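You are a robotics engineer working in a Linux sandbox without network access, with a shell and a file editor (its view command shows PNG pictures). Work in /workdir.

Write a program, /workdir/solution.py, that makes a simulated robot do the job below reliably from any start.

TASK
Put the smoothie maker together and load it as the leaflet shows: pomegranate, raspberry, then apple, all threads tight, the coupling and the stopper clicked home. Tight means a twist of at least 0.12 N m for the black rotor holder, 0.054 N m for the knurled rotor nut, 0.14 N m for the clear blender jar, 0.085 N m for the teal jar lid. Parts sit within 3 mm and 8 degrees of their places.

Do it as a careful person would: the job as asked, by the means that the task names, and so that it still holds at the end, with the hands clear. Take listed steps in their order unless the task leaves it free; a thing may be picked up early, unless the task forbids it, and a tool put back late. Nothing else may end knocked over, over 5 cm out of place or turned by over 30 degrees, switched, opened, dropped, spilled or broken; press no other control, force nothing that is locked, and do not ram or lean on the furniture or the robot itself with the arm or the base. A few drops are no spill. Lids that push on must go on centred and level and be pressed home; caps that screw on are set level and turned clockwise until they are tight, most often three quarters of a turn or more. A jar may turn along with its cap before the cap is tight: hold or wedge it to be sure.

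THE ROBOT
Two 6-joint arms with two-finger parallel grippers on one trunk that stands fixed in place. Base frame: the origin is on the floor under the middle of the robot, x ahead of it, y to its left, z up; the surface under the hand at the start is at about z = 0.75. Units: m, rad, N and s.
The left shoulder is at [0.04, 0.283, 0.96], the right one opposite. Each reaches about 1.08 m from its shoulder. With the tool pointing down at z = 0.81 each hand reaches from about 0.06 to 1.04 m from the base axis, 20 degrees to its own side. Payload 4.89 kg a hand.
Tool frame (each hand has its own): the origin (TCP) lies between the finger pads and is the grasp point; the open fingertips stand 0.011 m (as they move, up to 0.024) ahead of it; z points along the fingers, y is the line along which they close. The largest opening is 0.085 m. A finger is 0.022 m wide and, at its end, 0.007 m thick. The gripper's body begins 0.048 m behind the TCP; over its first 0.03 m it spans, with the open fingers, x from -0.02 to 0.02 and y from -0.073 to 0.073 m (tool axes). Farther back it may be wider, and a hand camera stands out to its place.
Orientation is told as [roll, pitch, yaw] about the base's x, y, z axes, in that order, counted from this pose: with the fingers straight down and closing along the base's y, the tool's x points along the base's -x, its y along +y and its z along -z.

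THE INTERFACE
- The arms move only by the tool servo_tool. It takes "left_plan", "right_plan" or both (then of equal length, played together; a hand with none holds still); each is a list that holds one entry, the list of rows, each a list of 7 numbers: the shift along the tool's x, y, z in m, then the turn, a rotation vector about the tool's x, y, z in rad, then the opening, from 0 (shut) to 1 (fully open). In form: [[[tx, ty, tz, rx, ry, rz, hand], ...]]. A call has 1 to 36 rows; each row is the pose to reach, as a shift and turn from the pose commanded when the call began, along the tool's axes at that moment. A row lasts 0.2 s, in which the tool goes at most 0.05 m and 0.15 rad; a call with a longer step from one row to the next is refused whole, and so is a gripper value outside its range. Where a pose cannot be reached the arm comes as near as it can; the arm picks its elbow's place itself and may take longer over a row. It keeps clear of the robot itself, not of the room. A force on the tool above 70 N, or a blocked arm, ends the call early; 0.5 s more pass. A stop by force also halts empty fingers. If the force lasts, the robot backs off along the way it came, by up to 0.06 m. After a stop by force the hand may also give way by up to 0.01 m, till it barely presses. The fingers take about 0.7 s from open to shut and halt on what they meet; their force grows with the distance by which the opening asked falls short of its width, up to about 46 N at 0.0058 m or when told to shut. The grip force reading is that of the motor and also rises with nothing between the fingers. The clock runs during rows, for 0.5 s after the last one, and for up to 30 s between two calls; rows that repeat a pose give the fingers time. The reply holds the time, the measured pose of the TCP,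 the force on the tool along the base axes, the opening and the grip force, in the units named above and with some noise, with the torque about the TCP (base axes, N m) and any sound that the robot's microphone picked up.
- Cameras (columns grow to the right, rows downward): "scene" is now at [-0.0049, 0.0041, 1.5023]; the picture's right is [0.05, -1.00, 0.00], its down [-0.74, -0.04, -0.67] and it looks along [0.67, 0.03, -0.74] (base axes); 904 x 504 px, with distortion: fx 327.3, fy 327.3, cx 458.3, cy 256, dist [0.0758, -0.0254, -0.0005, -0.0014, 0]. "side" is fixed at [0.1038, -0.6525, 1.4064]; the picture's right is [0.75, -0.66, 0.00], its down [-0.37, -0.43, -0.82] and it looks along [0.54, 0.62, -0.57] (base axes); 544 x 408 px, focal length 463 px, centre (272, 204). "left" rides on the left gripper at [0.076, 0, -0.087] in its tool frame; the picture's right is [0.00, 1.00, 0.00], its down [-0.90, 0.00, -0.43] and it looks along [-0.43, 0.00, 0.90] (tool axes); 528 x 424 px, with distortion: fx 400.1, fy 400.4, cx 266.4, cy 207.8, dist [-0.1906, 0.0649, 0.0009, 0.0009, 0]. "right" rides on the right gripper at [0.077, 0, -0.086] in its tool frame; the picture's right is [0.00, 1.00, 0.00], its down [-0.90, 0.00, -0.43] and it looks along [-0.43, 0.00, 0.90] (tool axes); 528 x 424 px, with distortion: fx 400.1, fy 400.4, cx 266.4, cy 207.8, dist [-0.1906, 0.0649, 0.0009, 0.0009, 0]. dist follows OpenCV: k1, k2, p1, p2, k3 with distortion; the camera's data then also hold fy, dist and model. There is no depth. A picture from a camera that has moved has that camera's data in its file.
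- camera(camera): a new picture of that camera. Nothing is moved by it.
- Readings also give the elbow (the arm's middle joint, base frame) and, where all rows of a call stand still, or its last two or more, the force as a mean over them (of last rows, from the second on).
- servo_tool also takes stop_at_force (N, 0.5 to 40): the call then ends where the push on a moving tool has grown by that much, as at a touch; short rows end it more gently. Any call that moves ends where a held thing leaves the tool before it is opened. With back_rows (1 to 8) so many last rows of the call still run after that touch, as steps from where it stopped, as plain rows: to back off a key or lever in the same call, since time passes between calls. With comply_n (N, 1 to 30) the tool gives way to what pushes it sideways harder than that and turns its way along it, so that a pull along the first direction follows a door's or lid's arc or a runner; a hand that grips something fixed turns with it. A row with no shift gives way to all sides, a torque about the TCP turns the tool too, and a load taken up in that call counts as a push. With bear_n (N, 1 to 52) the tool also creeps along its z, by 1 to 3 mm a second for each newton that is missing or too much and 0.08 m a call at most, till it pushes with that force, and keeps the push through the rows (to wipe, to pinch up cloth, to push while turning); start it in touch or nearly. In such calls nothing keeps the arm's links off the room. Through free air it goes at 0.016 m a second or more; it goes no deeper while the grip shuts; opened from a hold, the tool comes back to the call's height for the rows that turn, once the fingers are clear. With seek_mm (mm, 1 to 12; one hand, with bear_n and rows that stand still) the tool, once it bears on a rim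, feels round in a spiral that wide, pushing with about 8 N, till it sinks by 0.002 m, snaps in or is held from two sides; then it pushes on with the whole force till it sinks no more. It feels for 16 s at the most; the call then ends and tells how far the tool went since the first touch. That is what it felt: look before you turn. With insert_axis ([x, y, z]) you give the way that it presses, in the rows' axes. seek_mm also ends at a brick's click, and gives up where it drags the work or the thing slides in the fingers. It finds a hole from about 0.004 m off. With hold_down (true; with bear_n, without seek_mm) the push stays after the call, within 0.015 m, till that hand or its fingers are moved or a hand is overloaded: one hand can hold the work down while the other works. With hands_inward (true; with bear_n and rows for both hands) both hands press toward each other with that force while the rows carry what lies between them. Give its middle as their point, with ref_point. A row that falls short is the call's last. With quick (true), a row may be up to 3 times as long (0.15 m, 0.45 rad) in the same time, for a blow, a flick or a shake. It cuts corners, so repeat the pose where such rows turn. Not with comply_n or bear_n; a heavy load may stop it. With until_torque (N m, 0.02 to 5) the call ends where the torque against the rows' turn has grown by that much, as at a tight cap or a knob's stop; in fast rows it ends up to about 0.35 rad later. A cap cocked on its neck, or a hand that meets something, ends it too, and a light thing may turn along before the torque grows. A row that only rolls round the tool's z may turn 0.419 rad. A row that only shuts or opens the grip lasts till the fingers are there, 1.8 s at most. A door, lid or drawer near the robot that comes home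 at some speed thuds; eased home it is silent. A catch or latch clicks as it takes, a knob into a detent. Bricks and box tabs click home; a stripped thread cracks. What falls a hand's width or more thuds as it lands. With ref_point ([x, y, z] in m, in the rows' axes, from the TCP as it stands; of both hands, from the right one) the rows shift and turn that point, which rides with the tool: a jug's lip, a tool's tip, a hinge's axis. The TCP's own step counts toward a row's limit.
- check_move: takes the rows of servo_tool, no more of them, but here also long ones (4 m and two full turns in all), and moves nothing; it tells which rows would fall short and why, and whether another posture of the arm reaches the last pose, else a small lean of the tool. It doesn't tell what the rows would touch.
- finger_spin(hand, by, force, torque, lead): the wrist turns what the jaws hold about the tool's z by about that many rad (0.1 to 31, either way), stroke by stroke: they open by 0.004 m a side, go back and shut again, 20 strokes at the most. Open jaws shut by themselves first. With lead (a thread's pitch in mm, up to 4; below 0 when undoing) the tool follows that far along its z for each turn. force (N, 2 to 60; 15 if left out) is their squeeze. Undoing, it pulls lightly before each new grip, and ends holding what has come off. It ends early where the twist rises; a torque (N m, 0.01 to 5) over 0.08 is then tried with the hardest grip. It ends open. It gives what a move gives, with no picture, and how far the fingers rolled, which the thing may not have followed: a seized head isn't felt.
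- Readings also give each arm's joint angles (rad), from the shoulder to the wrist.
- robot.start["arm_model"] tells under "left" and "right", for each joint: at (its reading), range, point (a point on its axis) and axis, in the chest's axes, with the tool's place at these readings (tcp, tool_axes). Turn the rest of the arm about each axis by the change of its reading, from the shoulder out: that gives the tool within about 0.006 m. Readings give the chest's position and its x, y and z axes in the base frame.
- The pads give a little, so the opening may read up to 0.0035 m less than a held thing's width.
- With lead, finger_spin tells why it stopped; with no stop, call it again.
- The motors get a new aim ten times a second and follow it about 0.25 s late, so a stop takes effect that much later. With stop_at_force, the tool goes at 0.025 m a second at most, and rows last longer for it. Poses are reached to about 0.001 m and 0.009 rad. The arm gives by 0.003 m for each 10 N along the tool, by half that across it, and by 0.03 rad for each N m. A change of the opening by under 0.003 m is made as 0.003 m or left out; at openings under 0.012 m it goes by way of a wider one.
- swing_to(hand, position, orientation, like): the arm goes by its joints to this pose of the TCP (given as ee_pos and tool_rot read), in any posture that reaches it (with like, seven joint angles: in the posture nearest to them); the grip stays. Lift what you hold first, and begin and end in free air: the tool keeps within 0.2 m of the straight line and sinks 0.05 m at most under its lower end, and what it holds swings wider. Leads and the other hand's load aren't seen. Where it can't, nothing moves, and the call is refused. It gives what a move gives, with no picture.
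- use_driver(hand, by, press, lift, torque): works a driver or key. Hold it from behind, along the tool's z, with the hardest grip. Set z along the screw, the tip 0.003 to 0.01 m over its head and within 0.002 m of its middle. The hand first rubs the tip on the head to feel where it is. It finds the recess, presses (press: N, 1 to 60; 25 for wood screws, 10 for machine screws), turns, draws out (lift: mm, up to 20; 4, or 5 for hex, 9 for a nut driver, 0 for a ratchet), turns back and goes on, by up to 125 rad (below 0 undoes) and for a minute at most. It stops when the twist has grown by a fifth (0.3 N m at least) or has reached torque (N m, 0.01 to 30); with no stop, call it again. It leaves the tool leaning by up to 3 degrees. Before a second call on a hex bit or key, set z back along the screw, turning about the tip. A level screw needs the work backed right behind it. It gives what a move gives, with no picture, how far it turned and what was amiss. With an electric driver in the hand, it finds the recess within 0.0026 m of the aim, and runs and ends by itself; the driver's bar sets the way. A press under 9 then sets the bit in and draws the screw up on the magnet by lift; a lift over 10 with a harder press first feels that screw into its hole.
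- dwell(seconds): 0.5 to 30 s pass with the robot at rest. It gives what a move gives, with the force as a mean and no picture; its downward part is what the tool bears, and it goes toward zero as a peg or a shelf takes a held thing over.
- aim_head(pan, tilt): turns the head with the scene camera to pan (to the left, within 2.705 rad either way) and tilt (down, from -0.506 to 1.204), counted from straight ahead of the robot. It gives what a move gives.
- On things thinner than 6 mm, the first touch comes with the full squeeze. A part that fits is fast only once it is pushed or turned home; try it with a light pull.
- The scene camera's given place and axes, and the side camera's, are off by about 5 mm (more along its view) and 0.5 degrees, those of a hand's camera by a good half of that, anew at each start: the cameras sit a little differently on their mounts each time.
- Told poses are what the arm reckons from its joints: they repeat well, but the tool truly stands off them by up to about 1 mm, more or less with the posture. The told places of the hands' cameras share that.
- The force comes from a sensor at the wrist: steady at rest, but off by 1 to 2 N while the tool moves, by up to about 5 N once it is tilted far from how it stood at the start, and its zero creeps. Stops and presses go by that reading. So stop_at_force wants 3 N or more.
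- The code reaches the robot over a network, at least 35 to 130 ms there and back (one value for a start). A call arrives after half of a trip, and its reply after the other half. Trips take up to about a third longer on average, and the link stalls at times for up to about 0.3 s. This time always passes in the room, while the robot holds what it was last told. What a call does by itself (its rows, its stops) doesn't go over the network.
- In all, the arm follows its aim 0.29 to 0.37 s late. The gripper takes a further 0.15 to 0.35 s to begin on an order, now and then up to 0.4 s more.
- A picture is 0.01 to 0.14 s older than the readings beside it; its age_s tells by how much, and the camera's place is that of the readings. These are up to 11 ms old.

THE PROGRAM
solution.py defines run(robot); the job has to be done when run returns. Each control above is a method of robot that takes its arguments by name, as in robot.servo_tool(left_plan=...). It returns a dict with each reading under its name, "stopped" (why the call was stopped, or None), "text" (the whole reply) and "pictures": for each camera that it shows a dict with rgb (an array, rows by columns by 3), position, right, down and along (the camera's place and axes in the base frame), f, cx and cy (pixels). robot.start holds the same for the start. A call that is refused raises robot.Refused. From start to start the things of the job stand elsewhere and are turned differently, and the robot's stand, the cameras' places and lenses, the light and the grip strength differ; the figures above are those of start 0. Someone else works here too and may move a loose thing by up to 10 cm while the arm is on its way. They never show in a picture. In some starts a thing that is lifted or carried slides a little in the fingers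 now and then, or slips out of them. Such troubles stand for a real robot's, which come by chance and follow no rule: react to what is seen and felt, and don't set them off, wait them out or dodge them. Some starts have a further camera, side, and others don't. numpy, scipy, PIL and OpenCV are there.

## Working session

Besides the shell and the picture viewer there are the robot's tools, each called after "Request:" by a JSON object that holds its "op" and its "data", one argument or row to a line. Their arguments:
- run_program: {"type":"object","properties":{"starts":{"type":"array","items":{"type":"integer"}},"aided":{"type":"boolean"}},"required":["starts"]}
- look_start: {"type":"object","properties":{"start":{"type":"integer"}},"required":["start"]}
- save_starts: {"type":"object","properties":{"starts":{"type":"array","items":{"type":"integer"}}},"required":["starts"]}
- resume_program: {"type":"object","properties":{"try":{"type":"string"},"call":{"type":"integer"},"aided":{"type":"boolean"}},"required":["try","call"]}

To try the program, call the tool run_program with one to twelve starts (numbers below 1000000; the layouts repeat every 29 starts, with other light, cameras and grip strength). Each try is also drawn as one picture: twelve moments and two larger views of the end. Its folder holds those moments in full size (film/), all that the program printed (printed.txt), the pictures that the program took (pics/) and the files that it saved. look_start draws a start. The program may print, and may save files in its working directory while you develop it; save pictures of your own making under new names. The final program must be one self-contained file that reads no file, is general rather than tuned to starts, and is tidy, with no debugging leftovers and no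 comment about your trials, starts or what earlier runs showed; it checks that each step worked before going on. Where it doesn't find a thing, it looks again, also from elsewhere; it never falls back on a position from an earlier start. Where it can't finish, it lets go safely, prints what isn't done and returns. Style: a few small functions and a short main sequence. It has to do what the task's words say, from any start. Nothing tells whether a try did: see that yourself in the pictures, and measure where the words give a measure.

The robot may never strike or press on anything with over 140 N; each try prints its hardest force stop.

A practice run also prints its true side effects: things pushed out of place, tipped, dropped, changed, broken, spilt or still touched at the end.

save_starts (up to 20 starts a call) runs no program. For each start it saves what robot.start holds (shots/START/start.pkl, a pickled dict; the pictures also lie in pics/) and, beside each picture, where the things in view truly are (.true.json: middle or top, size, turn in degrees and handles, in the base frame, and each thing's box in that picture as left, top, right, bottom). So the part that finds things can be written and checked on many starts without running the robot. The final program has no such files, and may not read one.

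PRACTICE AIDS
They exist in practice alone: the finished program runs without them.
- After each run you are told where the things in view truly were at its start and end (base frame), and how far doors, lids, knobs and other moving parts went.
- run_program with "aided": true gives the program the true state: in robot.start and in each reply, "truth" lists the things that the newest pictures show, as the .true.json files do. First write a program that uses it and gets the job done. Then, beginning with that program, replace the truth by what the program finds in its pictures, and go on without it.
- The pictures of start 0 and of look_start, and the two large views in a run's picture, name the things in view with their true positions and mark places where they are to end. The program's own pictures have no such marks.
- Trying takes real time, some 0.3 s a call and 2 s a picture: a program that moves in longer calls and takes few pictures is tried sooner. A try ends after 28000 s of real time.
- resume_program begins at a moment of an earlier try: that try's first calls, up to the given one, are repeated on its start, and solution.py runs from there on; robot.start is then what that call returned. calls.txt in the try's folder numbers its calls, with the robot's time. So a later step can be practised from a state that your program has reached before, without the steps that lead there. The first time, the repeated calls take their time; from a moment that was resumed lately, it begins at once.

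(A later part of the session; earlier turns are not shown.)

```bash
cd /workdir; ls; wc -l dev/{kin,see,bench,hand,plan,scene,job}.py; cat build.py; cat dev/job.py
```

```text
body.py
build.py
crop.py
dev
dev_bak5
dev_bak6
dev_bak7
dev_bak8
final_065.py
final_070.py
lay
lay.py
lib0.py
mont.py
nn.sh
pic.py
pics
runs
shots
solution.py
start0
sub.py
v
  126 dev/kin.py
  302 dev/see.py
   65 dev/bench.py
  125 dev/hand.py
  120 dev/plan.py
  211 dev/scene.py
  467 dev/job.py
 1416 total
import sys,re
final=len(sys.argv)>1 and sys.argv[1]=='final'
out=open('dev/kin.py').read().rstrip()
for n in ('see','bench','hand','plan','scene','job'):
    out+='\n\n\n'+open(f'dev/{n}.py').read().split('#---\n')[1].rstrip()
out+='\n'
if final: out=''.join(l for l in out.splitlines(True) if not l.rstrip().endswith('#dev'))
else:
    out+=open('dev/tail.py').read()
    for a in sys.argv[1:]:
        if a.endswith('.pkl'):
            import zlib,base64
            out+='STATE=%r\n'%base64.b64encode(zlib.compress(open(a,'rb').read(),9)).decode()
        else: out+=open(a).read()
open('solution.py','w').write(out); compile(out,'solution.py','exec'); print(len(out.splitlines()),'lines')
from scene import *
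#---
# Rolls of the wrist: from and to in a stroke of screwing, two that cross at a right angle, and three all round.
STROKE, CROSS, SIDES = (2.6, -2.3), (1.0, -0.57), (2.1, 0.0, -2.1)
# The opening of the fingers, the height over the table at which their tips must come to rest, and the push.
PROBES = {"coupling": (0.0, 0.0799, 47), "holder": (0.02, 0.1045, 5), "ring": (0.052, 0.0953, 5), "nut": (0.0, 0.1263, 5),
          "jar": (0.05, 0.2172, 5), "lid": (0.03, 0.2303, 5), "stopper": (0.0, 0.241, 47)}
STILL = [np.zeros(6)] * 4
TRIES = 6


def survey(scene, wide):
    """Looks over the table from above, each hand on its side."""
    views, inner = [], [(0.46, 0.31), (0.46, 0.1), (0.62, 0.1), (0.78, 0.1), (0.92, 0.1), (0.92, 0.31), (0.78, 0.31), (0.62, 0.31)]
    for hand in scene.hands:
        hand.grip(0.085)
        for x, y in inner + [(0.88, 0.54), (0.68, 0.54), (0.48, 0.54)] * wide:
            roll, target = hand.roll(*hand.pose()), np.array([x + 0.06 * (x > 0.9), y * hand.sign, TABLE])
            poses = [pose for pose in gazes(np.array([x, y * hand.sign, 1.2]), target) if hand.reaches(*pose)]
            hand.go(*min(poses, key=lambda pose: abs(pose[1][0, 1]) + 0.1 * abs(hand.roll(*pose) - roll)))
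            views.append(hand.snap())
        hand.go(*hand.rest)
    if not scene.sightings:
        scene.acquaint(views)
    scene.learn(views)
    save(scene)  #dev
    note("survey", *[f"{p.name[:4]} {p.score:.2f} {err(p, p.middle)}" for p in scene.parts.values()])  #dev


def tune(scene):
    """Has each hand look at a near part from three sides, which tells how its camera sits."""
    for hand in scene.hands:
        part = min((scene.parts[name] for name in ("coupling", "lid", "stopper", "holder")),
                   key=lambda part: abs(apart(part.middle, hand.shoulder) - 0.6))
        room = use(scene, hand)
        scene.sightings.append((copy.copy(part), [hand.look(room, part.middle, 0.2, roll) for roll in SIDES]))
    calibrate([hand.eye for hand in scene.hands], scene.sightings)
    scene.tuned = True
    note("mounts", *[(hand.eye.mount * 1000).round(1) for hand in scene.hands])  #dev


def use(scene, hand):
    """Sends the other hands to rest, and gives the room in which this one moves."""
    room = scene.room()
    for other in scene.hands:
        if other is not hand and apart(other.pose()[0], other.rest[0]) > 0.02:
            other.travel(room, *other.rest)
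    return room


def inspect(scene, hand, part, judge, distance, roll, slant=0.0):
    """Looks at the part, from one side after the other until a picture satisfies the judge."""
    if not any(judge(part, hand.look(use(scene, hand), part.middle, distance, roll, slant)) for roll in (roll, *SIDES)):
        raise Trouble(f"the {part.name} is not where it was")


def close_in(scene, part, choose):
    """Brings a hand over the part, and again if it has been moved meanwhile. Gives the plan to take it, if there still is one."""
    plan = choose(part)
    for again in range(4):
        if plan is None:
            return None
        before = part.middle
        inspect(scene, plan.hand, part, scene.locate, 0.24, plan.hand.roll(plan.p, plan.R))
        plan = choose(part)
        if plan is None:
            return None
        room = use(scene, plan.hand)
        plan.hand.grip(plan.width + SLACK)
        plan.hand.travel(room, *way_in(plan.p, plan.R)[-1])
        score, middle, _ = fit(part, [plan.hand.snap()], part.middle, [part.axes])
        note("hover", part.name, plan.hand.side, "m", plan.margin, "tilt", np.hypot(*plan.R[:2, 2]).round(2), "score %.2f" % score, mm(middle - part.middle), err(part, middle))  #dev
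        if score > 0.35 * part.score and apart(middle, part.middle) < 0.006 or again and apart(before, part.middle) < 0.003:
            return plan
    raise Trouble(f"the {part.name} can't be made out")


def look_close(scene, part):
    hand = min(scene.hands, key=lambda hand: apart(hand.shoulder, part.middle))
    if part.name in FACES and (part.fallen or part.lies()):
        inspect(scene, hand, part, scene.examine, 0.15, hand.roll(*hand.pose()))
    if part.name == "rotor" and part.fallen:
        inspect(scene, hand, part, scene.examine_rotor, 0.16, 0.0, slant=1.05)


def grips(hand, part):
    width = FITS[part.name].width
    return {"ring": 0.002, "rotor": 0.011}.get(part.name, width - 0.007) < hand.read("gripper_width") < width + 0.0035


def take(part, plan, lift=0.02):
    """Goes in from over the part, grips it and lifts it."""
    hand = plan.hand
    hand.go(*way_in(plan.p, plan.R)[-1])
    G.hold.add(part.name)  #dev
    hand.touch(plan.p + plan.R[:, 2] * 0.003 * racked(part), 4 if racked(part) else 6)
    if np.linalg.norm(hand.pose()[0] - plan.p) < 0.0045:
        hand.grip(0)
    note("gripped", part.name, hand.read("gripper_width"), mm(hand.pose()[0] - plan.p))  #dev
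    if grips(hand, part):
        hand.take_up(part, plan.p)
        hand.go(hand.pose()[0] + UP * lift, step=0.008)
    if not grips(hand, part):
        part.fallen = True
        part.missed.append(plan.R[:, 1])
        raise Trouble(f"the {part.name} is not in the grip")


def let_go(hand, middle):
    """Opens the fingers and draws the hand back from the part, which stays at middle."""
    part, (p, R) = hand.load, hand.pose()
    hand.grip(max(hand.read("gripper_width"), FITS[part.name].width) + 0.011)
    hand.load, part.middle, part.axes = None, middle, R @ hand.axes
    if part.topples():
        part.middle, part.axes, part.fallen = np.append(middle[:2], TABLE + part.height / 2), np.eye(3), True
    part.axes = swing(part.axes[:, 2], unit(part.axes[:, 2] * ([1, 1, 0] if part.lies() else UP))) @ part.axes
    hand.go(p - R[:, 2] * HOVER, step=0.02)


def put_down(scene, hand, p, R):
    hand.travel(scene.room(), p + UP * 0.02, R)
    hand.slid()  #dev
    hand.touch(p - UP * 0.012)
    note("put", hand.load.name, mm(hand.pose()[0] - p))  #dev
    let_go(hand, np.append(hand.carried().middle[:2], (p + R @ hand.offset)[2]))
    scene.settle()


def draw_out(scene, part):
    """Draws a part that is too hemmed in to be gripped a little way over the table."""
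    plan = close_in(scene, part, scene.drag)
    if plan is None:
        raise Trouble(f"there is no way to take the {part.name}")
    hand, way = plan.hand, plan.put[0] - plan.p
    hand.grip(0)
    if not hand.touch(plan.p + plan.R[:, 2] * 0.004, 3):
        raise Trouble(f"the {part.name} is not felt")
    note("drag", part.name, part.lies(), mm(way), mm(hand.pose()[0] - plan.p), hand.read("ft_force"))  #dev
    hand.line(hand.pose()[0] + way, step=0.002, bear_n=3)
    note("  dragged", mm(hand.pose()[0] - plan.p), hand.read("ft_force"))  #dev
    hand.go(hand.pose()[0] - plan.R[:, 2] * HOVER, step=0.01)
    part.middle, part.fallen = part.middle + way * (0.7 if part.lies() else 1), True
    look_close(scene, part)


def make_room(scene, parts):
    """Moves parts to free places until each of these can be taken from straight above."""
    for _ in range(20):
        part = scene.next_errand(parts)
        if part is None:
            return
        plan = close_in(scene, part, scene.errand)
        if plan:
            scene.shifted.add(part.name)
            take(part, plan)
            put_down(scene, plan.hand, *plan.put)
            if part.stands():
                look_close(scene, part)
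        elif not scene.fitting(part):
            draw_out(scene, part)
    raise Trouble("the parts can't be laid out")


def fetch(scene, part):
    """Gives the hand that has taken the part from straight above."""
    for _ in range(4):
        make_room(scene, [part])
        plan = close_in(scene, part, scene.fitting)
        if plan:
            take(part, plan)
            return plan.hand
    raise Trouble(f"the {part.name} can't be taken")


def draw_nearer(scene):
    """Brings the base a little toward the robot if no hand could stand upright over the whole machine."""
    base = scene.base
    for _ in range(3):
        plan = scene.too_far() and close_in(scene, base, scene.base_grip)
        if plan:
            hand, way = plan.hand, scene.base_spot() - base.middle
            take(base, plan, 0.01)
            note("weight", hand.read("ft_force"), mm(hand.pose()[0] - plan.p))  #dev
            hand.touch(hand.pose()[0] + way, 25)
            hand.touch(hand.pose()[0] - UP * 0.012)
            let_go(hand, np.append(hand.carried().middle[:2], base.middle[2]))
            scene.settle()
            note("drawn", base.middle, apart(base.middle, hand.shoulder), hand.snap() and err(base, base.middle))  #dev


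def aim(scene, hand, part):
    """Looks past the held part at its place; gives the pose that holds it there with its foot on the table's level."""
    mark, hang = scene.mark(), hand.offset[2] + part.height / 2
    height = max(mark.middle[2] + mark.height / 2 + 0.11, TABLE + scene.clearance(part) + hang + 0.007)
    for _ in range(3):
        before, R = mark.middle, hand.plumb(mark.middle, STROKE[0])
        hand.travel(scene.room(), np.append(before[:2] - R[:2, 0] * (EYE[0] - max(mark.radius, 0.027)), height), R)
        if not scene.locate(mark, hand.snap()):
            break
        if scene.too_far() and apart(before, mark.middle) > 0.02:
            raise Trouble("the base has been moved out of reach")
        if apart(before, mark.middle) < 0.01:
            return hand.holding(np.append(scene.base.middle[:2], TABLE + part.height / 2), R @ hand.axes)
    raise Trouble(f"the place of the {part.name} can't be made out")


def set_on(scene, hand, part):
    """Lowers the part into its place, feeling for the way in where it meets a rim."""
    rim, rest = FITS[part.name].rim, FITS[part.name].rest
    p, R = aim(scene, hand, part)
    hand.go(p + UP * scene.clearance(part), R, step=0.02)
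    if hand.slid():
        raise Trouble(f"the {part.name} has slid in the fingers")
    hand.tare()
    hand.touch(p + UP * (rim + 0.006))
    if (hand.pose()[0] - p)[2] < rim + 0.007:
        hand.steady(p + UP * (rim + 0.004), R)
    if not hand.touch(p + UP * (rest - 0.007)):
        raise Trouble(f"the place of the {part.name} is not felt")
    note("set", part.name, hand.side, "foot %.4f" % (hand.pose()[0] - p)[2], mm(hand.pose()[0] - p)[:2], hand.read("ft_force"), hand.idle)  #dev
    if part.name == "ring":
        return
    hand.rows(STILL * 2, bear_n=4)
    note("  bear", "foot %.4f" % (hand.pose()[0] - p)[2], hand.read("ft_force"))  #dev
    for width in (2.5, 5):
        if (hand.pose()[0] - p)[2] > min((rim + rest) / 2, rest + 0.003):
            hand.rows(STILL, bear_n=25 if part.name == "coupling" else 8, seek_mm=width)
            note("  seek", width, "foot %.4f" % (hand.pose()[0] - p)[2], mm(hand.pose()[0] - p)[:2], str(hand.reading["stopped"])[-70:-40])  #dev
    if (hand.pose()[0] - p)[2] > rest + 0.003:
        part.fallen = True
        raise Trouble(f"the {part.name} doesn't go in")


def twist(hand, angle, step, **options):
    """Turns the held part clockwise about its own axis while pressing on it."""
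    rows = [[0, 0, 0, 0, 0, step * (k + 1)] for k in range(min(round(angle / step), 36))]
    stopped = hand.rows(rows, bear_n=6, ref_point=[float(x) for x in hand.offset], **options)
    if stopped and "torque grew" not in stopped:
        raise Trouble(f"the {hand.load.name} can't be turned: {stopped}")


def tighten(hand, goal):
    """Turns on in small steps as long as the thread resists; tells whether it has got tight."""
    twists = []
    while len(twists) < 3 or np.mean(twists[-3:]) > 0.4 * goal and hand.roll(*hand.pose()) > STROKE[1] - 0.55:
        twist(hand, 0.02, 0.02)
        twists.append(hand.torque())
        if twists[-1] > goal:
            again = [hand.rest_torque() for _ in range(2)]
            note("  tight?", np.array(twists).round(3), np.array(again).round(3), hand.roll(*hand.pose()).round(2), hand.pose()[0][2])  #dev
            if np.mean([twists[-1], *again]) > goal:
                return True
    note("  loose", np.array(twists), hand.roll(*hand.pose()).round(2), hand.pose()[0][2], hand.read("ft_force"))  #dev
    return False


def regrip(hand):
    """Lets go, turns the hand back to the start of a stroke and grips again."""
    p, R = hand.pose()
    back = STROKE[0] - hand.roll(p, R)
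    hand.grip(hand.read("gripper_width") + 0.011)
    hand.rows([[0, 0, 0, 0, 0, -back * k / 14] for k in range(1, 15)])
    hand.go(p + R @ (hand.offset * [1, 1, 0]), turn(UP * back) @ swing(R[:, 2], -UP) @ R)
    hand.offset[:2] = 0
    hand.grip(0)


def screw(hand, part):
    """Screws the part on, stroke by stroke, until it is tight."""
    goal, turned = FITS[part.name].twist, 0
    while turned < (55 if part.name == "nut" else 20):
        if hand.roll(*hand.pose()) < STROKE[1] + 0.3:
            regrip(hand)
        roll = hand.roll(*hand.pose())
        twist(hand, roll - STROKE[1], 0.07, until_torque=max(0.5 * goal, 0.05))
        if tighten(hand, goal):
            return
        turned += max(roll - hand.roll(*hand.pose()), 0.2)
    raise Trouble(f"the {part.name} doesn't get tight")


def probe(hand, part, R):
    """Presses on the part with the fingertips, and tells by their height whether it is home."""
    opening, top, push = PROBES[part.name]
    p = np.append(part.middle[:2], TABLE + top + fingertips(opening))
    hand.grip(opening)
    hand.go(p + UP * 0.035, R)
    hand.steady(p + UP * 0.018, R)
    hand.touch(p - UP * 0.004)
    first = hand.pose()[0][2] - p[2]  #dev
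    for force in np.linspace(5, push, push // 14 + 1):
        hand.rows(STILL * 3, bear_n=float(force))
    proud = hand.pose()[0][2] - p[2]
    note("probe", part.name, "%.4f %.4f" % (first, proud), hand.read("ft_force"), extra(hand))  #dev
    hand.go(p + UP * 0.035, step=0.02)
    return abs(proud) < (0.002 if part.name == "ring" else 0.0028) and (hand.clicked or part.name not in ("coupling", "stopper"))


def feel_axis(hand, ring):
    """Shuts the hand on the holder's flange, both ways across, which tells exactly where the ring belongs."""
    for roll in CROSS:
        p, R = np.append(ring.middle[:2], TABLE + 0.084 + fingertips(0.059)), hand.plumb(ring.middle, roll)
        hand.grip(0.074)
        hand.go(p + UP * 0.06, R)
        hand.go(p + UP * 0.025, R)
        hand.touch(p, 6)
        hand.grip(0)
        note("axis", hand.read("gripper_width"), mm((hand.pose()[0] - p) @ R[:, 1]), hand.read("ft_force"))  #dev
        ring.middle = ring.middle + R[:, 1] * ((hand.pose()[0] - p) @ R[:, 1])
        hand.grip(0.068)
        hand.go(p + UP * 0.06, step=0.02)


def level(hand, ring):
    """Pinches a ring that hangs askew on the holder's neck at its high side, which levels it, and lets it down again."""
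    leans = [turn(upright(k * np.pi / 12)[:, 0] * 0.24) for k in range(24)]
    score, _, axes = fit(ring, [hand.snap()], ring.middle + UP * 0.0065, leans, 0.002)
    high = -unit(axes[:, 2] * [1, 1, 0])
    p = np.append((ring.middle + high * (ring.radius - FITS["ring"].width / 2))[:2], TABLE + 0.105 + fingertips(0))
    R = min((upright(np.arctan2(high[0], -high[1]) + k * np.pi) for k in (0, 1)), key=lambda R: abs(hand.roll(p, R)))
    note("level", "%.2f" % score, high, tilt(ring), err(ring, ring.middle))  #dev
    hand.go(p + UP * 0.03, R)
    hand.grip(0.017)
    hand.touch(p + UP * 0.002)
    hand.steady(p, R)
    hand.grip(0)
    note("  pinch", hand.read("gripper_width"), mm(hand.pose()[0] - p), hand.read("ft_force"), hand.snap() and tilt(ring))  #dev
    hand.steady(p, R)
    hand.touch(p - UP * 0.004, 3)
    note("  down", hand.read("gripper_width"), mm(hand.pose()[0] - p), hand.read("ft_force"), hand.snap() and tilt(ring))  #dev
    hand.grip(0.017)
    hand.go(p + UP * 0.04, step=0.02)


def seen_home(scene, hand, part):
    """Whether the part is seen from above to lie in its place."""
    view = hand.look(scene.room(), part.middle, 0.2 + TABLE + FITS[part.name].rim - part.middle[2], hand.roll(*hand.pose()))
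    score, middle, _ = fit(part, [view], part.middle, part.rests(False)[0])
    note("check", part.name, "%.2f" % score, mm(middle - part.middle), err(part, part.middle), tilt(part))  #dev
    return score > 0.25 and apart(middle, part.middle) < 0.008


def is_home(scene, hand, part):
    """Checks the part that has just been let go, and helps it home where a press or a pinch can do that."""
    if part.name not in PROBES:
        return seen_home(scene, hand, part)
    if part.name != "ring":
        return any(probe(hand, part, hand.pose()[1]) for _ in range(2))
    for _ in range(8):
        feel_axis(hand, part)
        if all(probe(hand, part, hand.plumb(part.middle, roll)) for roll in CROSS[::-1]):
            return True
        level(hand, part)
    return False


def make_fast(scene, hand, part):
    """Takes a part that has been set on the rest of its way, lets go of it and checks it."""
    if FITS[part.name].twist:
        screw(hand, part)
    if hand.load:
        if part.name in PROBES:
            scene.base.middle[:2] = hand.carried().middle[:2]
        let_go(hand, scene.seat(part))
    part.middle = scene.seat(part)
    if not is_home(scene, hand, part):
        raise Trouble(f"the {part.name} is not home")
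    scene.todo.remove(part.name)
    done(scene, part)  #dev


def lay_aside(scene, hand):
    """Puts what the hand holds down on the table, unless it is fast on the machine; tells whether it did."""
    part = hand.load
    if part not in scene.loose() or not grips(hand, part) or hand.touch(hand.pose()[0] + UP * 0.03, 8):
        return False
    carried, plan = hand.carried(), Plan(hand, *hand.pose(), FITS[part.name].width)
    for p, R, _ in placings(carried, plan, scene.room(), scene.spots(carried)):
        put_down(scene, hand, p, R)
        return True
    raise Trouble(f"there is no place for the {part.name}")


def withdraw(scene, hand):
    """Empties the hand and takes it up and out of the way."""
    if not lay_aside(scene, hand):
        if hand.load:
            hand.load.middle, hand.load.fallen, hand.load = hand.carried().middle, True, None
        hand.grip(hand.opening or hand.read("gripper_width") + 0.011)
        p, R = hand.pose()
        hand.line(p - R[:, 2] * HOVER * (p[2] < 1.04), step=0.02)
    hand.line(*hand.raised(*hand.pose(), hand.rest[0][2]))
    hand.go(*hand.rest)


def regain(scene, hand, part):
    """Looks at a part that was left on the machine and takes hold of it, unless it is one that sinks out of reach."""
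    fall = FITS[part.name].rest - FITS[part.name].home
    guess = scene.seat(part) + UP * fall
    view = hand.look(scene.room(), guess, 0.2, STROKE[0])
    if fall < 0.01:
        found = [fit(part, [view], guess, part.rests(lying)[0], reach) for lying in {False, part.name in FACES} for reach in (0.008, 0.024)]
        score, part.middle, part.axes = max(found, key=lambda option: option[0] - 8 * apart(option[1], guess))
        note("regain", part.name, "%.2f" % score, part.lies(), mm(part.middle - guess), err(part, part.middle), tilt(part))  #dev
        if score < 0.45 * part.score:
            raise Trouble(f"the {part.name} is not on the machine")
        part.middle = part.middle + UP * (guess[2] - part.height / 2 - part.foot())
        ways = (lying_grasps if part.lies() else grasps)(part, [0.0])
        plan = Plan(hand, *min(ways, key=lambda grasp: abs(hand.roll(*grasp[:2]) - 1.5) + 9 * grasp[1][2, 2]))
        hand.grip(plan.width + SLACK)
        hand.tare()
        take(part, plan, 0)
        part.fallen = True


def recover(scene, part):
    """Finishes a part that was left on the machine, or lays it aside. If both fail, it has to be sought on the table."""
    hand = scene.fitters()[0]
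    try:
        regain(scene, hand, part)
        if not lay_aside(scene, hand):
            make_fast(scene, hand, part)
    except Trouble:
        part.middle, part.fallen = None, True
        raise


def prepare(scene, again):
    survey(scene, wide=again)
    if not scene.tuned:
        tune(scene)
    for part in scene.loose():
        look_close(scene, part)
    draw_nearer(scene)
    make_room(scene, scene.loose())
    done(scene, None)  #dev


def assemble(scene, again):
    if restore(scene): return go_on(scene)  #dev
    for hand in scene.hands:
        withdraw(scene, hand)
    if scene.seated(scene.loose()[0]):
        return recover(scene, scene.loose()[0])
    prepare(scene, again)
    go_on(scene)  #dev
def go_on(scene):  #dev
    for part in scene.loose():
        hand = fetch(scene, part)
        set_on(scene, hand, part)
        make_fast(scene, hand, part)


def run(robot):
    robot = Log(robot)  #dev
    scene, troubles = Scene([Hand(robot, side) for side in ("left", "right")]), collections.Counter()
    while scene.todo and troubles[scene.todo[0]] < TRIES:
        try:
            assemble(scene, again=bool(troubles))
        except (Trouble, robot.Refused) as trouble:
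            print("Trouble:", trouble)
            troubles[scene.todo[0]] += 1
            dump(scene, trouble)  #dev
    for hand in scene.hands:
        with contextlib.suppress(Trouble, robot.Refused):
            withdraw(scene, hand)
    print("Not done: " + ", ".join(scene.todo) if scene.todo else "The smoothie maker is put together and loaded.")
```

```bash
cd /workdir; cat dev/plan.py dev/scene.py
```

```text
from hand import *
#---
# For each part, in the leaflet's order: its width in the grip and the height of the fingertips over its foot; the height of
# its foot over the table when it is caught on a rim, when it has been set on in line, and when it is home; its twist.
Fit = collections.namedtuple("Fit", "width tips rim rest home twist", defaults=[None] * 4)
FITS = {
    "base": Fit(0.075, 0.065),
    "coupling": Fit(0.0204, 0.005, 0.074, 0.0707, 0.066),
    "holder": Fit(0.0588, 0.014, 0.073, 0.069, 0.066, 0.18),
    "ring": Fit(0.006, 0.0015, 0.104, 0.103, 0.0905),
    "rotor": Fit(0.0264, 0.001, 0.1217, 0.104, 0.104),
    "nut": Fit(0.0209, 0.003, 0.1213, 0.1187, 0.115, 0.085),
    "jar": Fit(0.0588, 0.097, 0.104, 0.1015, 0.0955, 0.19),
    "pomegranate": Fit(0.046, 0.014, 0.2175, 0.2035, 0.127),
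    "raspberry": Fit(0.046, 0.014, 0.2175, 0.2035, 0.153),
    "apple": Fit(0.046, 0.014, 0.2175, 0.2035, 0.179),
    "lid": Fit(0.059, 0.0095, 0.2172, 0.2153, 0.2095, 0.125),
    "stopper": Fit(0.025, 0.009, 0.2303, 0.2253, 0.224),
}
ORDER = list(FITS)[1:]
SLACK, HOVER, REACH = 0.014, 0.05, 0.85
TILTS = [0.0] + [sign * tilt for tilt in (0.18, 0.34, 0.48, 0.62, 0.78) for sign in (1, -1)]
Plan = collections.namedtuple("Plan", "hand p R width margin put", defaults=[None] * 2)


def perched(part):
    """Whether the ring or the rotor still lies on its stand."""
    return part.middle is not None and np.isclose(part.foot(), TABLE + part.floors[0])


def racked(part):
    return part.name == "ring" and perched(part)


def grasps(part, tilts):
    """Tool poses that have the standing part between the pads, with the width that it has there."""
    width, tips = FITS[part.name][:2]
    aside = (part.radius - width / 2) * (part.name == "ring")
    yaws = part.heading() + (np.arange(0.5, 4) * np.pi / 2 if part.name == "rotor" else np.arange(24) * np.pi / 12)
    for tilt, yaw in itertools.product(tilts, yaws):
        R = upright(yaw) @ turn([0, tilt, 0])
        corner = 0.011 * abs(np.sin(tilt))
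        height = max(part.foot() + tips - corner, min(part.foot(), TABLE + 0.007) + 0.001 + corner)
        tip = np.append(part.middle[:2] + R[:2, 2] * 0.008, height) + R[:, 1] * aside
        yield tip - R[:, 2] * fingertips(width), R, width


def lying_grasps(part, tilts):
    """The same for a part that lies on its side: the hand may lean along it and roll round it."""
    width, axis = FITS[part.name].width, part.axes[:, 2]
    for tilt, roll, yaw in itertools.product(tilts, (0, 0.2, -0.2, 0.36, -0.36, 0.5, -0.5), (0, np.pi)):
        R = turn(axis * roll) @ upright(part.heading() + yaw) @ turn([0, tilt, 0])
        below = 0.011 * abs(R[2, 0]) + (width / 2 + SLACK) * abs(R[2, 1]) + 0.0015
        depth = min(0.011, 0.4 * part.height, (part.radius - below) / -R[2, 2])
        tip = part.middle - axis * (R[:, 2] @ axis) * max(part.height / 2 - 0.025, 0) / 0.7 + R[:, 2] * depth
        if depth > 0.001:
            yield tip - R[:, 2] * fingertips(width), R, width


def rack_grasps(ring, _):
    """The same for the ring on its stand, whose boss leaves room inside the ring only for a corner of a fingertip."""
    for k, side, pitch in itertools.product(range(24), (1, -1), (0.4, -0.4)):
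        out = side * upright(k * np.pi / 12)[:, 1]
        R = turn(np.cross(UP, out) * 0.35) @ turn(out * pitch) @ upright(k * np.pi / 12)
        corner = ring.middle + out * (ring.radius - 0.0033) - UP * 0.0015
        yield corner - R[:, 2] * fingertips(0) + R[:, 0] * np.copysign(0.01, R[2, 0]), R, 0.004


def presses(part, tilts):
    """Tool poses that have the lowest edge of the shut fingers on top of the part."""
    for tilt, k in itertools.product(tilts, range(24)):
        R = upright(k * np.pi / 12) @ turn([0, tilt, 0])
        top = part.middle + UP * (part.middle[2] - part.foot())
        yield top - R[:, 2] * fingertips(0) + R[:, 0] * 0.009 * np.sign(R[2, 0].round(3)), R, 0.0


def way_in(p, R, lift=0.0):
    return [(p + UP * lift, R), (p + UP * 0.02, R), (p - R[:, 2] * HOVER / 2, R), (p - R[:, 2] * HOVER, R)]


def options(part, hands, room, tilts, kind=None):
    """The ways to take the part that keep off everything else, the roomiest and most upright first, those that have failed last."""
    found = []
    kind = kind or (rack_grasps if racked(part) else lying_grasps if part.lies() else grasps)
    for (p, R, width), hand in itertools.product(kind(part, tilts), hands):
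        margin = room.margin(hand, way_in(p, R), gripper(width, width + SLACK)) if hand.reaches(p, R) else 0
        if margin > 0:
            cost = 2.5 * np.hypot(*R[:2, 2]) - min(margin, 3.3) + 0.05 * abs(hand.roll(p, R) - 1.5) + apart(p, hand.shoulder)
            found.append((cost + 2 * sum((R[:, 1] @ way) ** 8 for way in part.missed), Plan(hand, p, R, width, margin)))
    return [plan for _, plan in sorted(found, key=lambda option: option[0])]


def setting(part, plan):
    """The turn that puts the part on its foot, or else on its side, as far as the grasp allows; and its middle's height then."""
    axis = part.axes[:, 2]
    for aim in (UP, unit((axis if part.lies() else -plan.R[:, 2]) * [1, 1, 0]), axis):
        Q = swing(axis, aim)
        height = part.radius if abs(aim[2]) < 0.7 else part.height / 2
        needed = 0.001 - ((gripper(plan.width, plan.width + SLACK) @ plan.R.T + plan.p - part.middle) @ Q[2]).min()
        if aim @ Q @ axis > 0.9 and Q[2] @ plan.R[:, 2] < -0.55 and needed < height + 0.008:
            break
    return Q, max(height, needed)


def rights(part, plan):
    """Whether the grasp allows the part to be put on its foot, or on its side if it is upside down."""
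    return setting(part, plan)[0][2] @ part.axes[:, 2] > min(part.axes[2, 2] + 0.5, 0.7)


def placings(part, plan, room, spots):
    """Poses in which the hand can put the part down, and the part as it then is; on its side, its top points at the arm."""
    hand, (tip, height) = plan.hand, setting(part, plan)
    shape = np.vstack([gripper(plan.width, plan.width + SLACK), (part.corners() @ part.axes.T + part.middle - plan.p) @ plan.R])
    turns = [turn(UP * k * np.pi / 12) @ tip for k in range(24)]
    wrist = hand.posture(plan.p, plan.R)[0] * [0, 1, 0, 1]
    for middle in spots + UP * height:
        poses = [(middle + Q @ (plan.p - part.middle), Q @ plan.R, part.moved(middle, Q @ part.axes)) for Q in turns]
        poses.sort(key=lambda pose: (max(0.8 - pose[2].axes[:, 2] @ unit(hand.shoulder - middle), 0) * pose[2].lies(),
                                     np.abs(hand.posture(*pose[:2])[0] - wrist) @ [0, 1, 2, 0.3]))
        yield from itertools.islice((pose for pose in poses if room.margin(hand, way_in(*pose[:2], 0.008), shape) > 3), 1)
from plan import *
#---
PLAINEST = ("base", "coupling", "lid", "raspberry", "pomegranate", "apple", "ring", "holder", "stopper", "jar", "nut", "rotor")


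class Scene:
    """What is known of the table: the parts, which of them are still to be fitted, and everything else on it."""

    def __init__(self, hands):
        self.hands, self.parts, self.todo = hands, kit(), list(ORDER)
        self.base, self.plate, self.board = (self.parts[name] for name in ("base", "plate", "board"))
        self.stands = {self.parts["rack"]: self.parts["ring"], self.parts["post"]: self.parts["rotor"]}
        self.top, self.clutter, self.shifted, self.sightings, self.tuned = None, None, set(), [], False

    def loose(self):
        return [self.parts[name] for name in self.todo]

    def stack(self):
        return [self.base] + [self.parts[name] for name in ORDER if name not in self.todo]

    def mark(self):
        """The topmost part of the machine by which its axis can be seen."""
        return [part for part in self.stack() if part.name in ("base", "coupling", *RIMS)][-1]

    def seat(self, part):
        return np.append(self.base.middle[:2], TABLE + FITS[part.name].home + part.height / 2)

    def strayed(self, part):
        return self.top is not None and not beneath(self.top, part.middle)

    def seated(self, part):
        return part.middle is not None and apart(part.middle, self.base.middle) < 0.02

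    def clearance(self, part):
        """The height over the table at which the part's foot is well clear of the machine."""
        return max(FITS[part.name].rim, *(other.middle[2] + other.height / 2 - TABLE for other in self.stack())) + 0.018

    def heights(self, *without):
        without += (*(hand.load for hand in self.hands), *(stand for stand, part in self.stands.items() if perched(part)))
        return stamp(self.clutter, [part for part in self.parts.values() if part not in without and part.middle is not None])

    def room(self, *without):
        return Room(self.heights(*without))

    def fitters(self):
        """The hand nearest to the machine, and the other one if it too can stand upright over all of it."""
        near, far = sorted(self.hands, key=lambda hand: apart(hand.shoulder, self.base.middle))
        return [near, far] if apart(far.shoulder, self.base.middle) < REACH else [near]

    def too_far(self):
        """Whether the base stands beyond the reach of both hands, and is still bare enough to be moved."""
        return apart(self.fitters()[0].shoulder, self.base.middle) > REACH + 0.003 and len(self.stack()) < 3

    def settle(self):
        """Puts the fitted parts on the base's axis, and the loose ones on what lies under them."""
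        for part in self.stack()[1:]:
            part.middle = self.seat(part)
        for part in self.loose():
            if part.middle is not None and not self.strayed(part) and part.foot() < TABLE + 0.012:
                floor = max(mat.height * (mat.outside(part.middle) < 0) for mat in (self.plate, self.board) if mat.middle is not None)
                part.middle = part.middle + UP * (TABLE + floor - part.foot())

    def acquaint(self, views):
        """Learns from the first pictures of the table how the cameras see it."""
        for hand in self.hands:
            hand.eye.balance([view for view in views if view.eye is hand.eye])
        for name in ("coupling", "lid", "raspberry", "pomegranate", "holder", "stopper"):
            self.sightings.append((self.parts[name].moved(*search(self.parts[name], views, False)[1:]), views))
        calibrate([hand.eye for hand in self.hands], self.sightings)

    def learn(self, views):
        """Finds everything in a set of pictures of the whole table: first where it was last seen, then anywhere."""
        self.plate.score, self.plate.middle, self.plate.axes = search(self.plate, views, False)
        if self.base.score:
            self.place(self.mark(), *search(self.mark(), views, False, around=self.mark().middle)[1:])
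            self.base.axes = fit(self.base, views, self.base.middle, self.base.rests(False)[0], 0.002)[2]
        ring, rotor, board = self.parts["ring"], self.parts["rotor"], self.board
        taken, sought = [self.base] * bool(self.base.score), []
        for part in (self.parts[name] for name in PLAINEST if name in self.todo or not self.base.score):
            found = (0,) if part.middle is None or part.fallen else refine(part, views, part.middle, part.axes)
            note("again", part.name, "%.2f %.2f" % (part.score, found[0])) if part.score else None  #dev
            (taken if found[0] > 0.65 * part.score else sought).append(part)
        for part in sought:
            may_lie = part.name == "jar" or bool(part.score and part.leans)
            around = ring.middle if part is rotor and board.middle is None else None
            score, part.middle, part.axes = best(search(part, views, lying, taken + [self.plate] * part.lone, around)
                                                 for lying in {False, may_lie})
            note("sought", part.name, "%.2f" % score, part.lies(), part.middle, err(part, part.middle), tilt(part)) if part.score else None  #dev
            if score < max(0.4 * part.score, 0.15):
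                part.middle = None
                raise Trouble(f"the {part.name} is not to be seen")
            if self.strayed(part):
                lifts = np.arange(0.001, 0.03, 0.002) + TABLE - part.foot()
                part.middle = best(fit(part, views, part.middle + UP * lift, [part.axes]) for lift in lifts)[1]
                note("strayed", part.middle, err(part, part.middle))  #dev
            part.score = part.score or score
            taken.append(part)
        if board.middle is None:
            along = (rotor.middle - ring.middle) * [1, 1, 0]
            board.middle, board.axes = np.append((ring.middle + along / 2)[:2], TABLE + 0.0035), swing(np.eye(3)[0], unit(along))
            for stand, part in self.stands.items():
                part.middle[2] = TABLE + part.floors[0] + part.height / 2
                stand.middle = np.append(part.middle[:2], TABLE + stand.height / 2)
        self.settle()
        self.top, self.clutter = chart(views, self.parts.values())

    def place(self, part, middle, axes):
        part.middle, part.axes = middle, axes
        if part in self.stack():
            self.base.middle = np.append(middle[:2], self.base.middle[2])
        self.settle()

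    def locate(self, part, view):
        """Finds the part again in a picture of the place where it was; tells whether it did."""
        found = refine(part, [view], part.middle, part.axes)
        others = [other for other in [self.base, *self.loose()] if other.middle is not None and apart(other.middle, part.middle) > 0.005]
        farther = search(part, [view], part.lies(), others, part.middle)
        score, middle, axes = farther if farther[0] > found[0] + 0.1 else found
        note("locate", part.name, "was %.2f" % part.score, "near %.2f" % found[0], "far %.2f" % farther[0], err(part, middle), "moved", mm(middle - part.middle))  #dev
        if score < (0.33 if part in self.stack() or part.name == "jar" else 0.45) * part.score:
            return False
        if part.name in (*FACES, "rotor") and axes[:, 2] @ part.axes[:, 2] < 0:
            axes = axes @ OVER
        if part in self.stack() and part.name in RIMS:
            middle = trace(view, middle, [(radius, z - part.height / 2) for radius, z in RIMS[part.name]])[1]
        self.place(part, middle, axes)
        return True

    def examine(self, part, view):
        """Finds how a fallen part has come to rest, and tells whether this close picture was good enough for that."""
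        before, height = part.middle, TABLE + part.middle[2] - part.foot()
        standing, lying = (refine(part, [view], *fit(part, [view], part.middle + UP * (heights[0] - height), attitudes, 0.03)[1:])
                           for attitudes, heights in map(part.rests, (False, True)))
        note("examine", part.name, "%.2f %.2f %.2f" % (part.score, standing[0], lying[0]))  #dev
        if max(standing[0], lying[0]) < 0.55 * part.score:
            return False
        self.place(part, *(lying if lying[0] > standing[0] + 0.03 else standing)[1:])
        if part.stands() and upside_down(part, view):
            part.axes = part.axes @ OVER
        note("EXAMINED", part.name, "%.2f %.2f" % (standing[0], lying[0]), "seen %.0f" % np.degrees(np.arccos(part.axes[2, 2].clip(-1, 1))), "true", tilt(part), err(part, part.middle))  #dev
        part.fallen = apart(before, part.middle) > 0.01
        return not part.fallen

    def examine_rotor(self, rotor, view):
        """The same for the rotor, whose arms bend upward when it is the right way up; this shows in a slanting picture."""
        score, middle, axes = best(refine(rotor, [view], *fit(rotor, [view], rotor.middle, rotor.rests(False)[0] @ face, 0.03)[1:])
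                                   for face in (np.eye(3), OVER))
        note("ROTOR", [round(float(refine(rotor, [view], *fit(rotor, [view], rotor.middle, rotor.rests(False)[0] @ face, 0.03)[1:])[0]), 3) for face in (np.eye(3), OVER)], "slant %.0f" % np.degrees(np.arccos(unit(view.position - middle)[2])), "true", tilt(rotor), err(rotor, middle))  #dev
        if score > 0.55 * rotor.score:
            self.place(rotor, middle, axes)
            rotor.fallen = False
        return not rotor.fallen

    def fitting(self, part):
        """A way to take the part from straight above when its turn has come, or None if it has to be moved first."""
        if not part.stands() or racked(part) or abs(self.plate.outside(part.middle)) < part.radius + 0.002:
            return None
        gone = self.loose()[:self.todo.index(part.name) + 1]
        heights = stamp(self.heights(*gone), [other.moved(self.seat(other), np.eye(3)) for other in gone[:-1]])
        return next((plan for plan in options(part, self.fitters(), Room(heights), [0.0]) if plan.margin > 1), None)

    def base_grip(self, base):
        return next(iter(options(base, self.fitters(), self.room(*self.stack()), TILTS[:5])), None)

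    def space(self, *without):
        return ndimage.distance_transform_edt(self.top & (self.heights(*without) == 0)) * CELL

    def base_spot(self):
        """The nearest free place over which a hand can stand upright."""
        spots = lattice(self.base.middle, 0.15, 0.003).reshape(-1, 3)
        spots = spots[np.min([apart(spots, hand.shoulder) for hand in self.hands], 0) < REACH - 0.005]
        return spots[np.argmin(apart(spots, self.base.middle) - 5 * beneath(self.space(*self.stack()), spots).clip(0, 0.07))]

    def spots(self, part):
        """Free places for the part, the best first: roomy, near, and well away from the table's edges."""
        space, inland = self.space(part), ndimage.distance_transform_edt(self.top) * CELL
        spots = lattice(np.array([0.6, 0.0, TABLE]), (0.22, 0.4), 0.02).reshape(-1, 3)
        spots = spots[np.any([(apart(spots, hand.shoulder) < 0.82) & (spots @ [0.5, hand.sign, 0] > 0) for hand in self.fitters()], 0)]
        spots = spots[(beneath(space, spots) > part.radius + 0.015) & (apart(spots, self.base.middle) > 0.15)]
        merit = beneath(space, spots).clip(0, part.radius + 0.045) + 0.15 * beneath(inland, spots).clip(0, 0.25)
        return spots[np.argsort(0.03 * apart(spots, part.middle) - merit)]

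    def errand(self, part):
        """A way to take the part to a free place from which it can go on, or None."""
        room, spots = self.room(part), self.spots(part)[:90:3]
        plans = options(part, self.hands, room, TILTS)
        for plan in sorted(plans, key=lambda plan: (plan.margin < 2, not rights(part, plan)))[:12]:
            for p, R, after in placings(part, plan, room, spots):
                if self.fitting(after) if after.stands() else after.topples() or any(
                        rights(after, then) and then.margin > 2 for then in options(after, self.hands, room, TILTS)):
                    return plan._replace(put=(p, R))

    def drag(self, part):
        """A way to put a fingertip on the part and draw it to where there is more room, or None."""
        room, space = self.room(part), self.space(part)
        way = max(drum(0.025, 0, 0), key=lambda way: beneath(space, part.middle + way))
        for plan in options(part, self.hands, room, TILTS, presses):
            if room.margin(plan.hand, way_in(plan.p + way, plan.R), gripper(0.0)) > 0:
                return plan._replace(put=(plan.p + way, plan.R))

    def next_errand(self, parts):
        """The part to move so that these can be fitted: one of them, or else one that stands in their way."""
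        stuck = sorted((part for part in parts if not self.fitting(part)), key=lambda part: part.name == "jar")
        near = [part for part in self.loose() if part not in stuck and part.name not in self.shifted
                and any(apart(part.middle, other.middle) < 0.13 for other in stuck)]
        for least, candidates in ((2, stuck + near), (1, stuck)):
            for part in candidates:
                plan = self.errand(part)
                if plan and plan.margin >= least:
                    return part
        return stuck[0] if stuck else None
```

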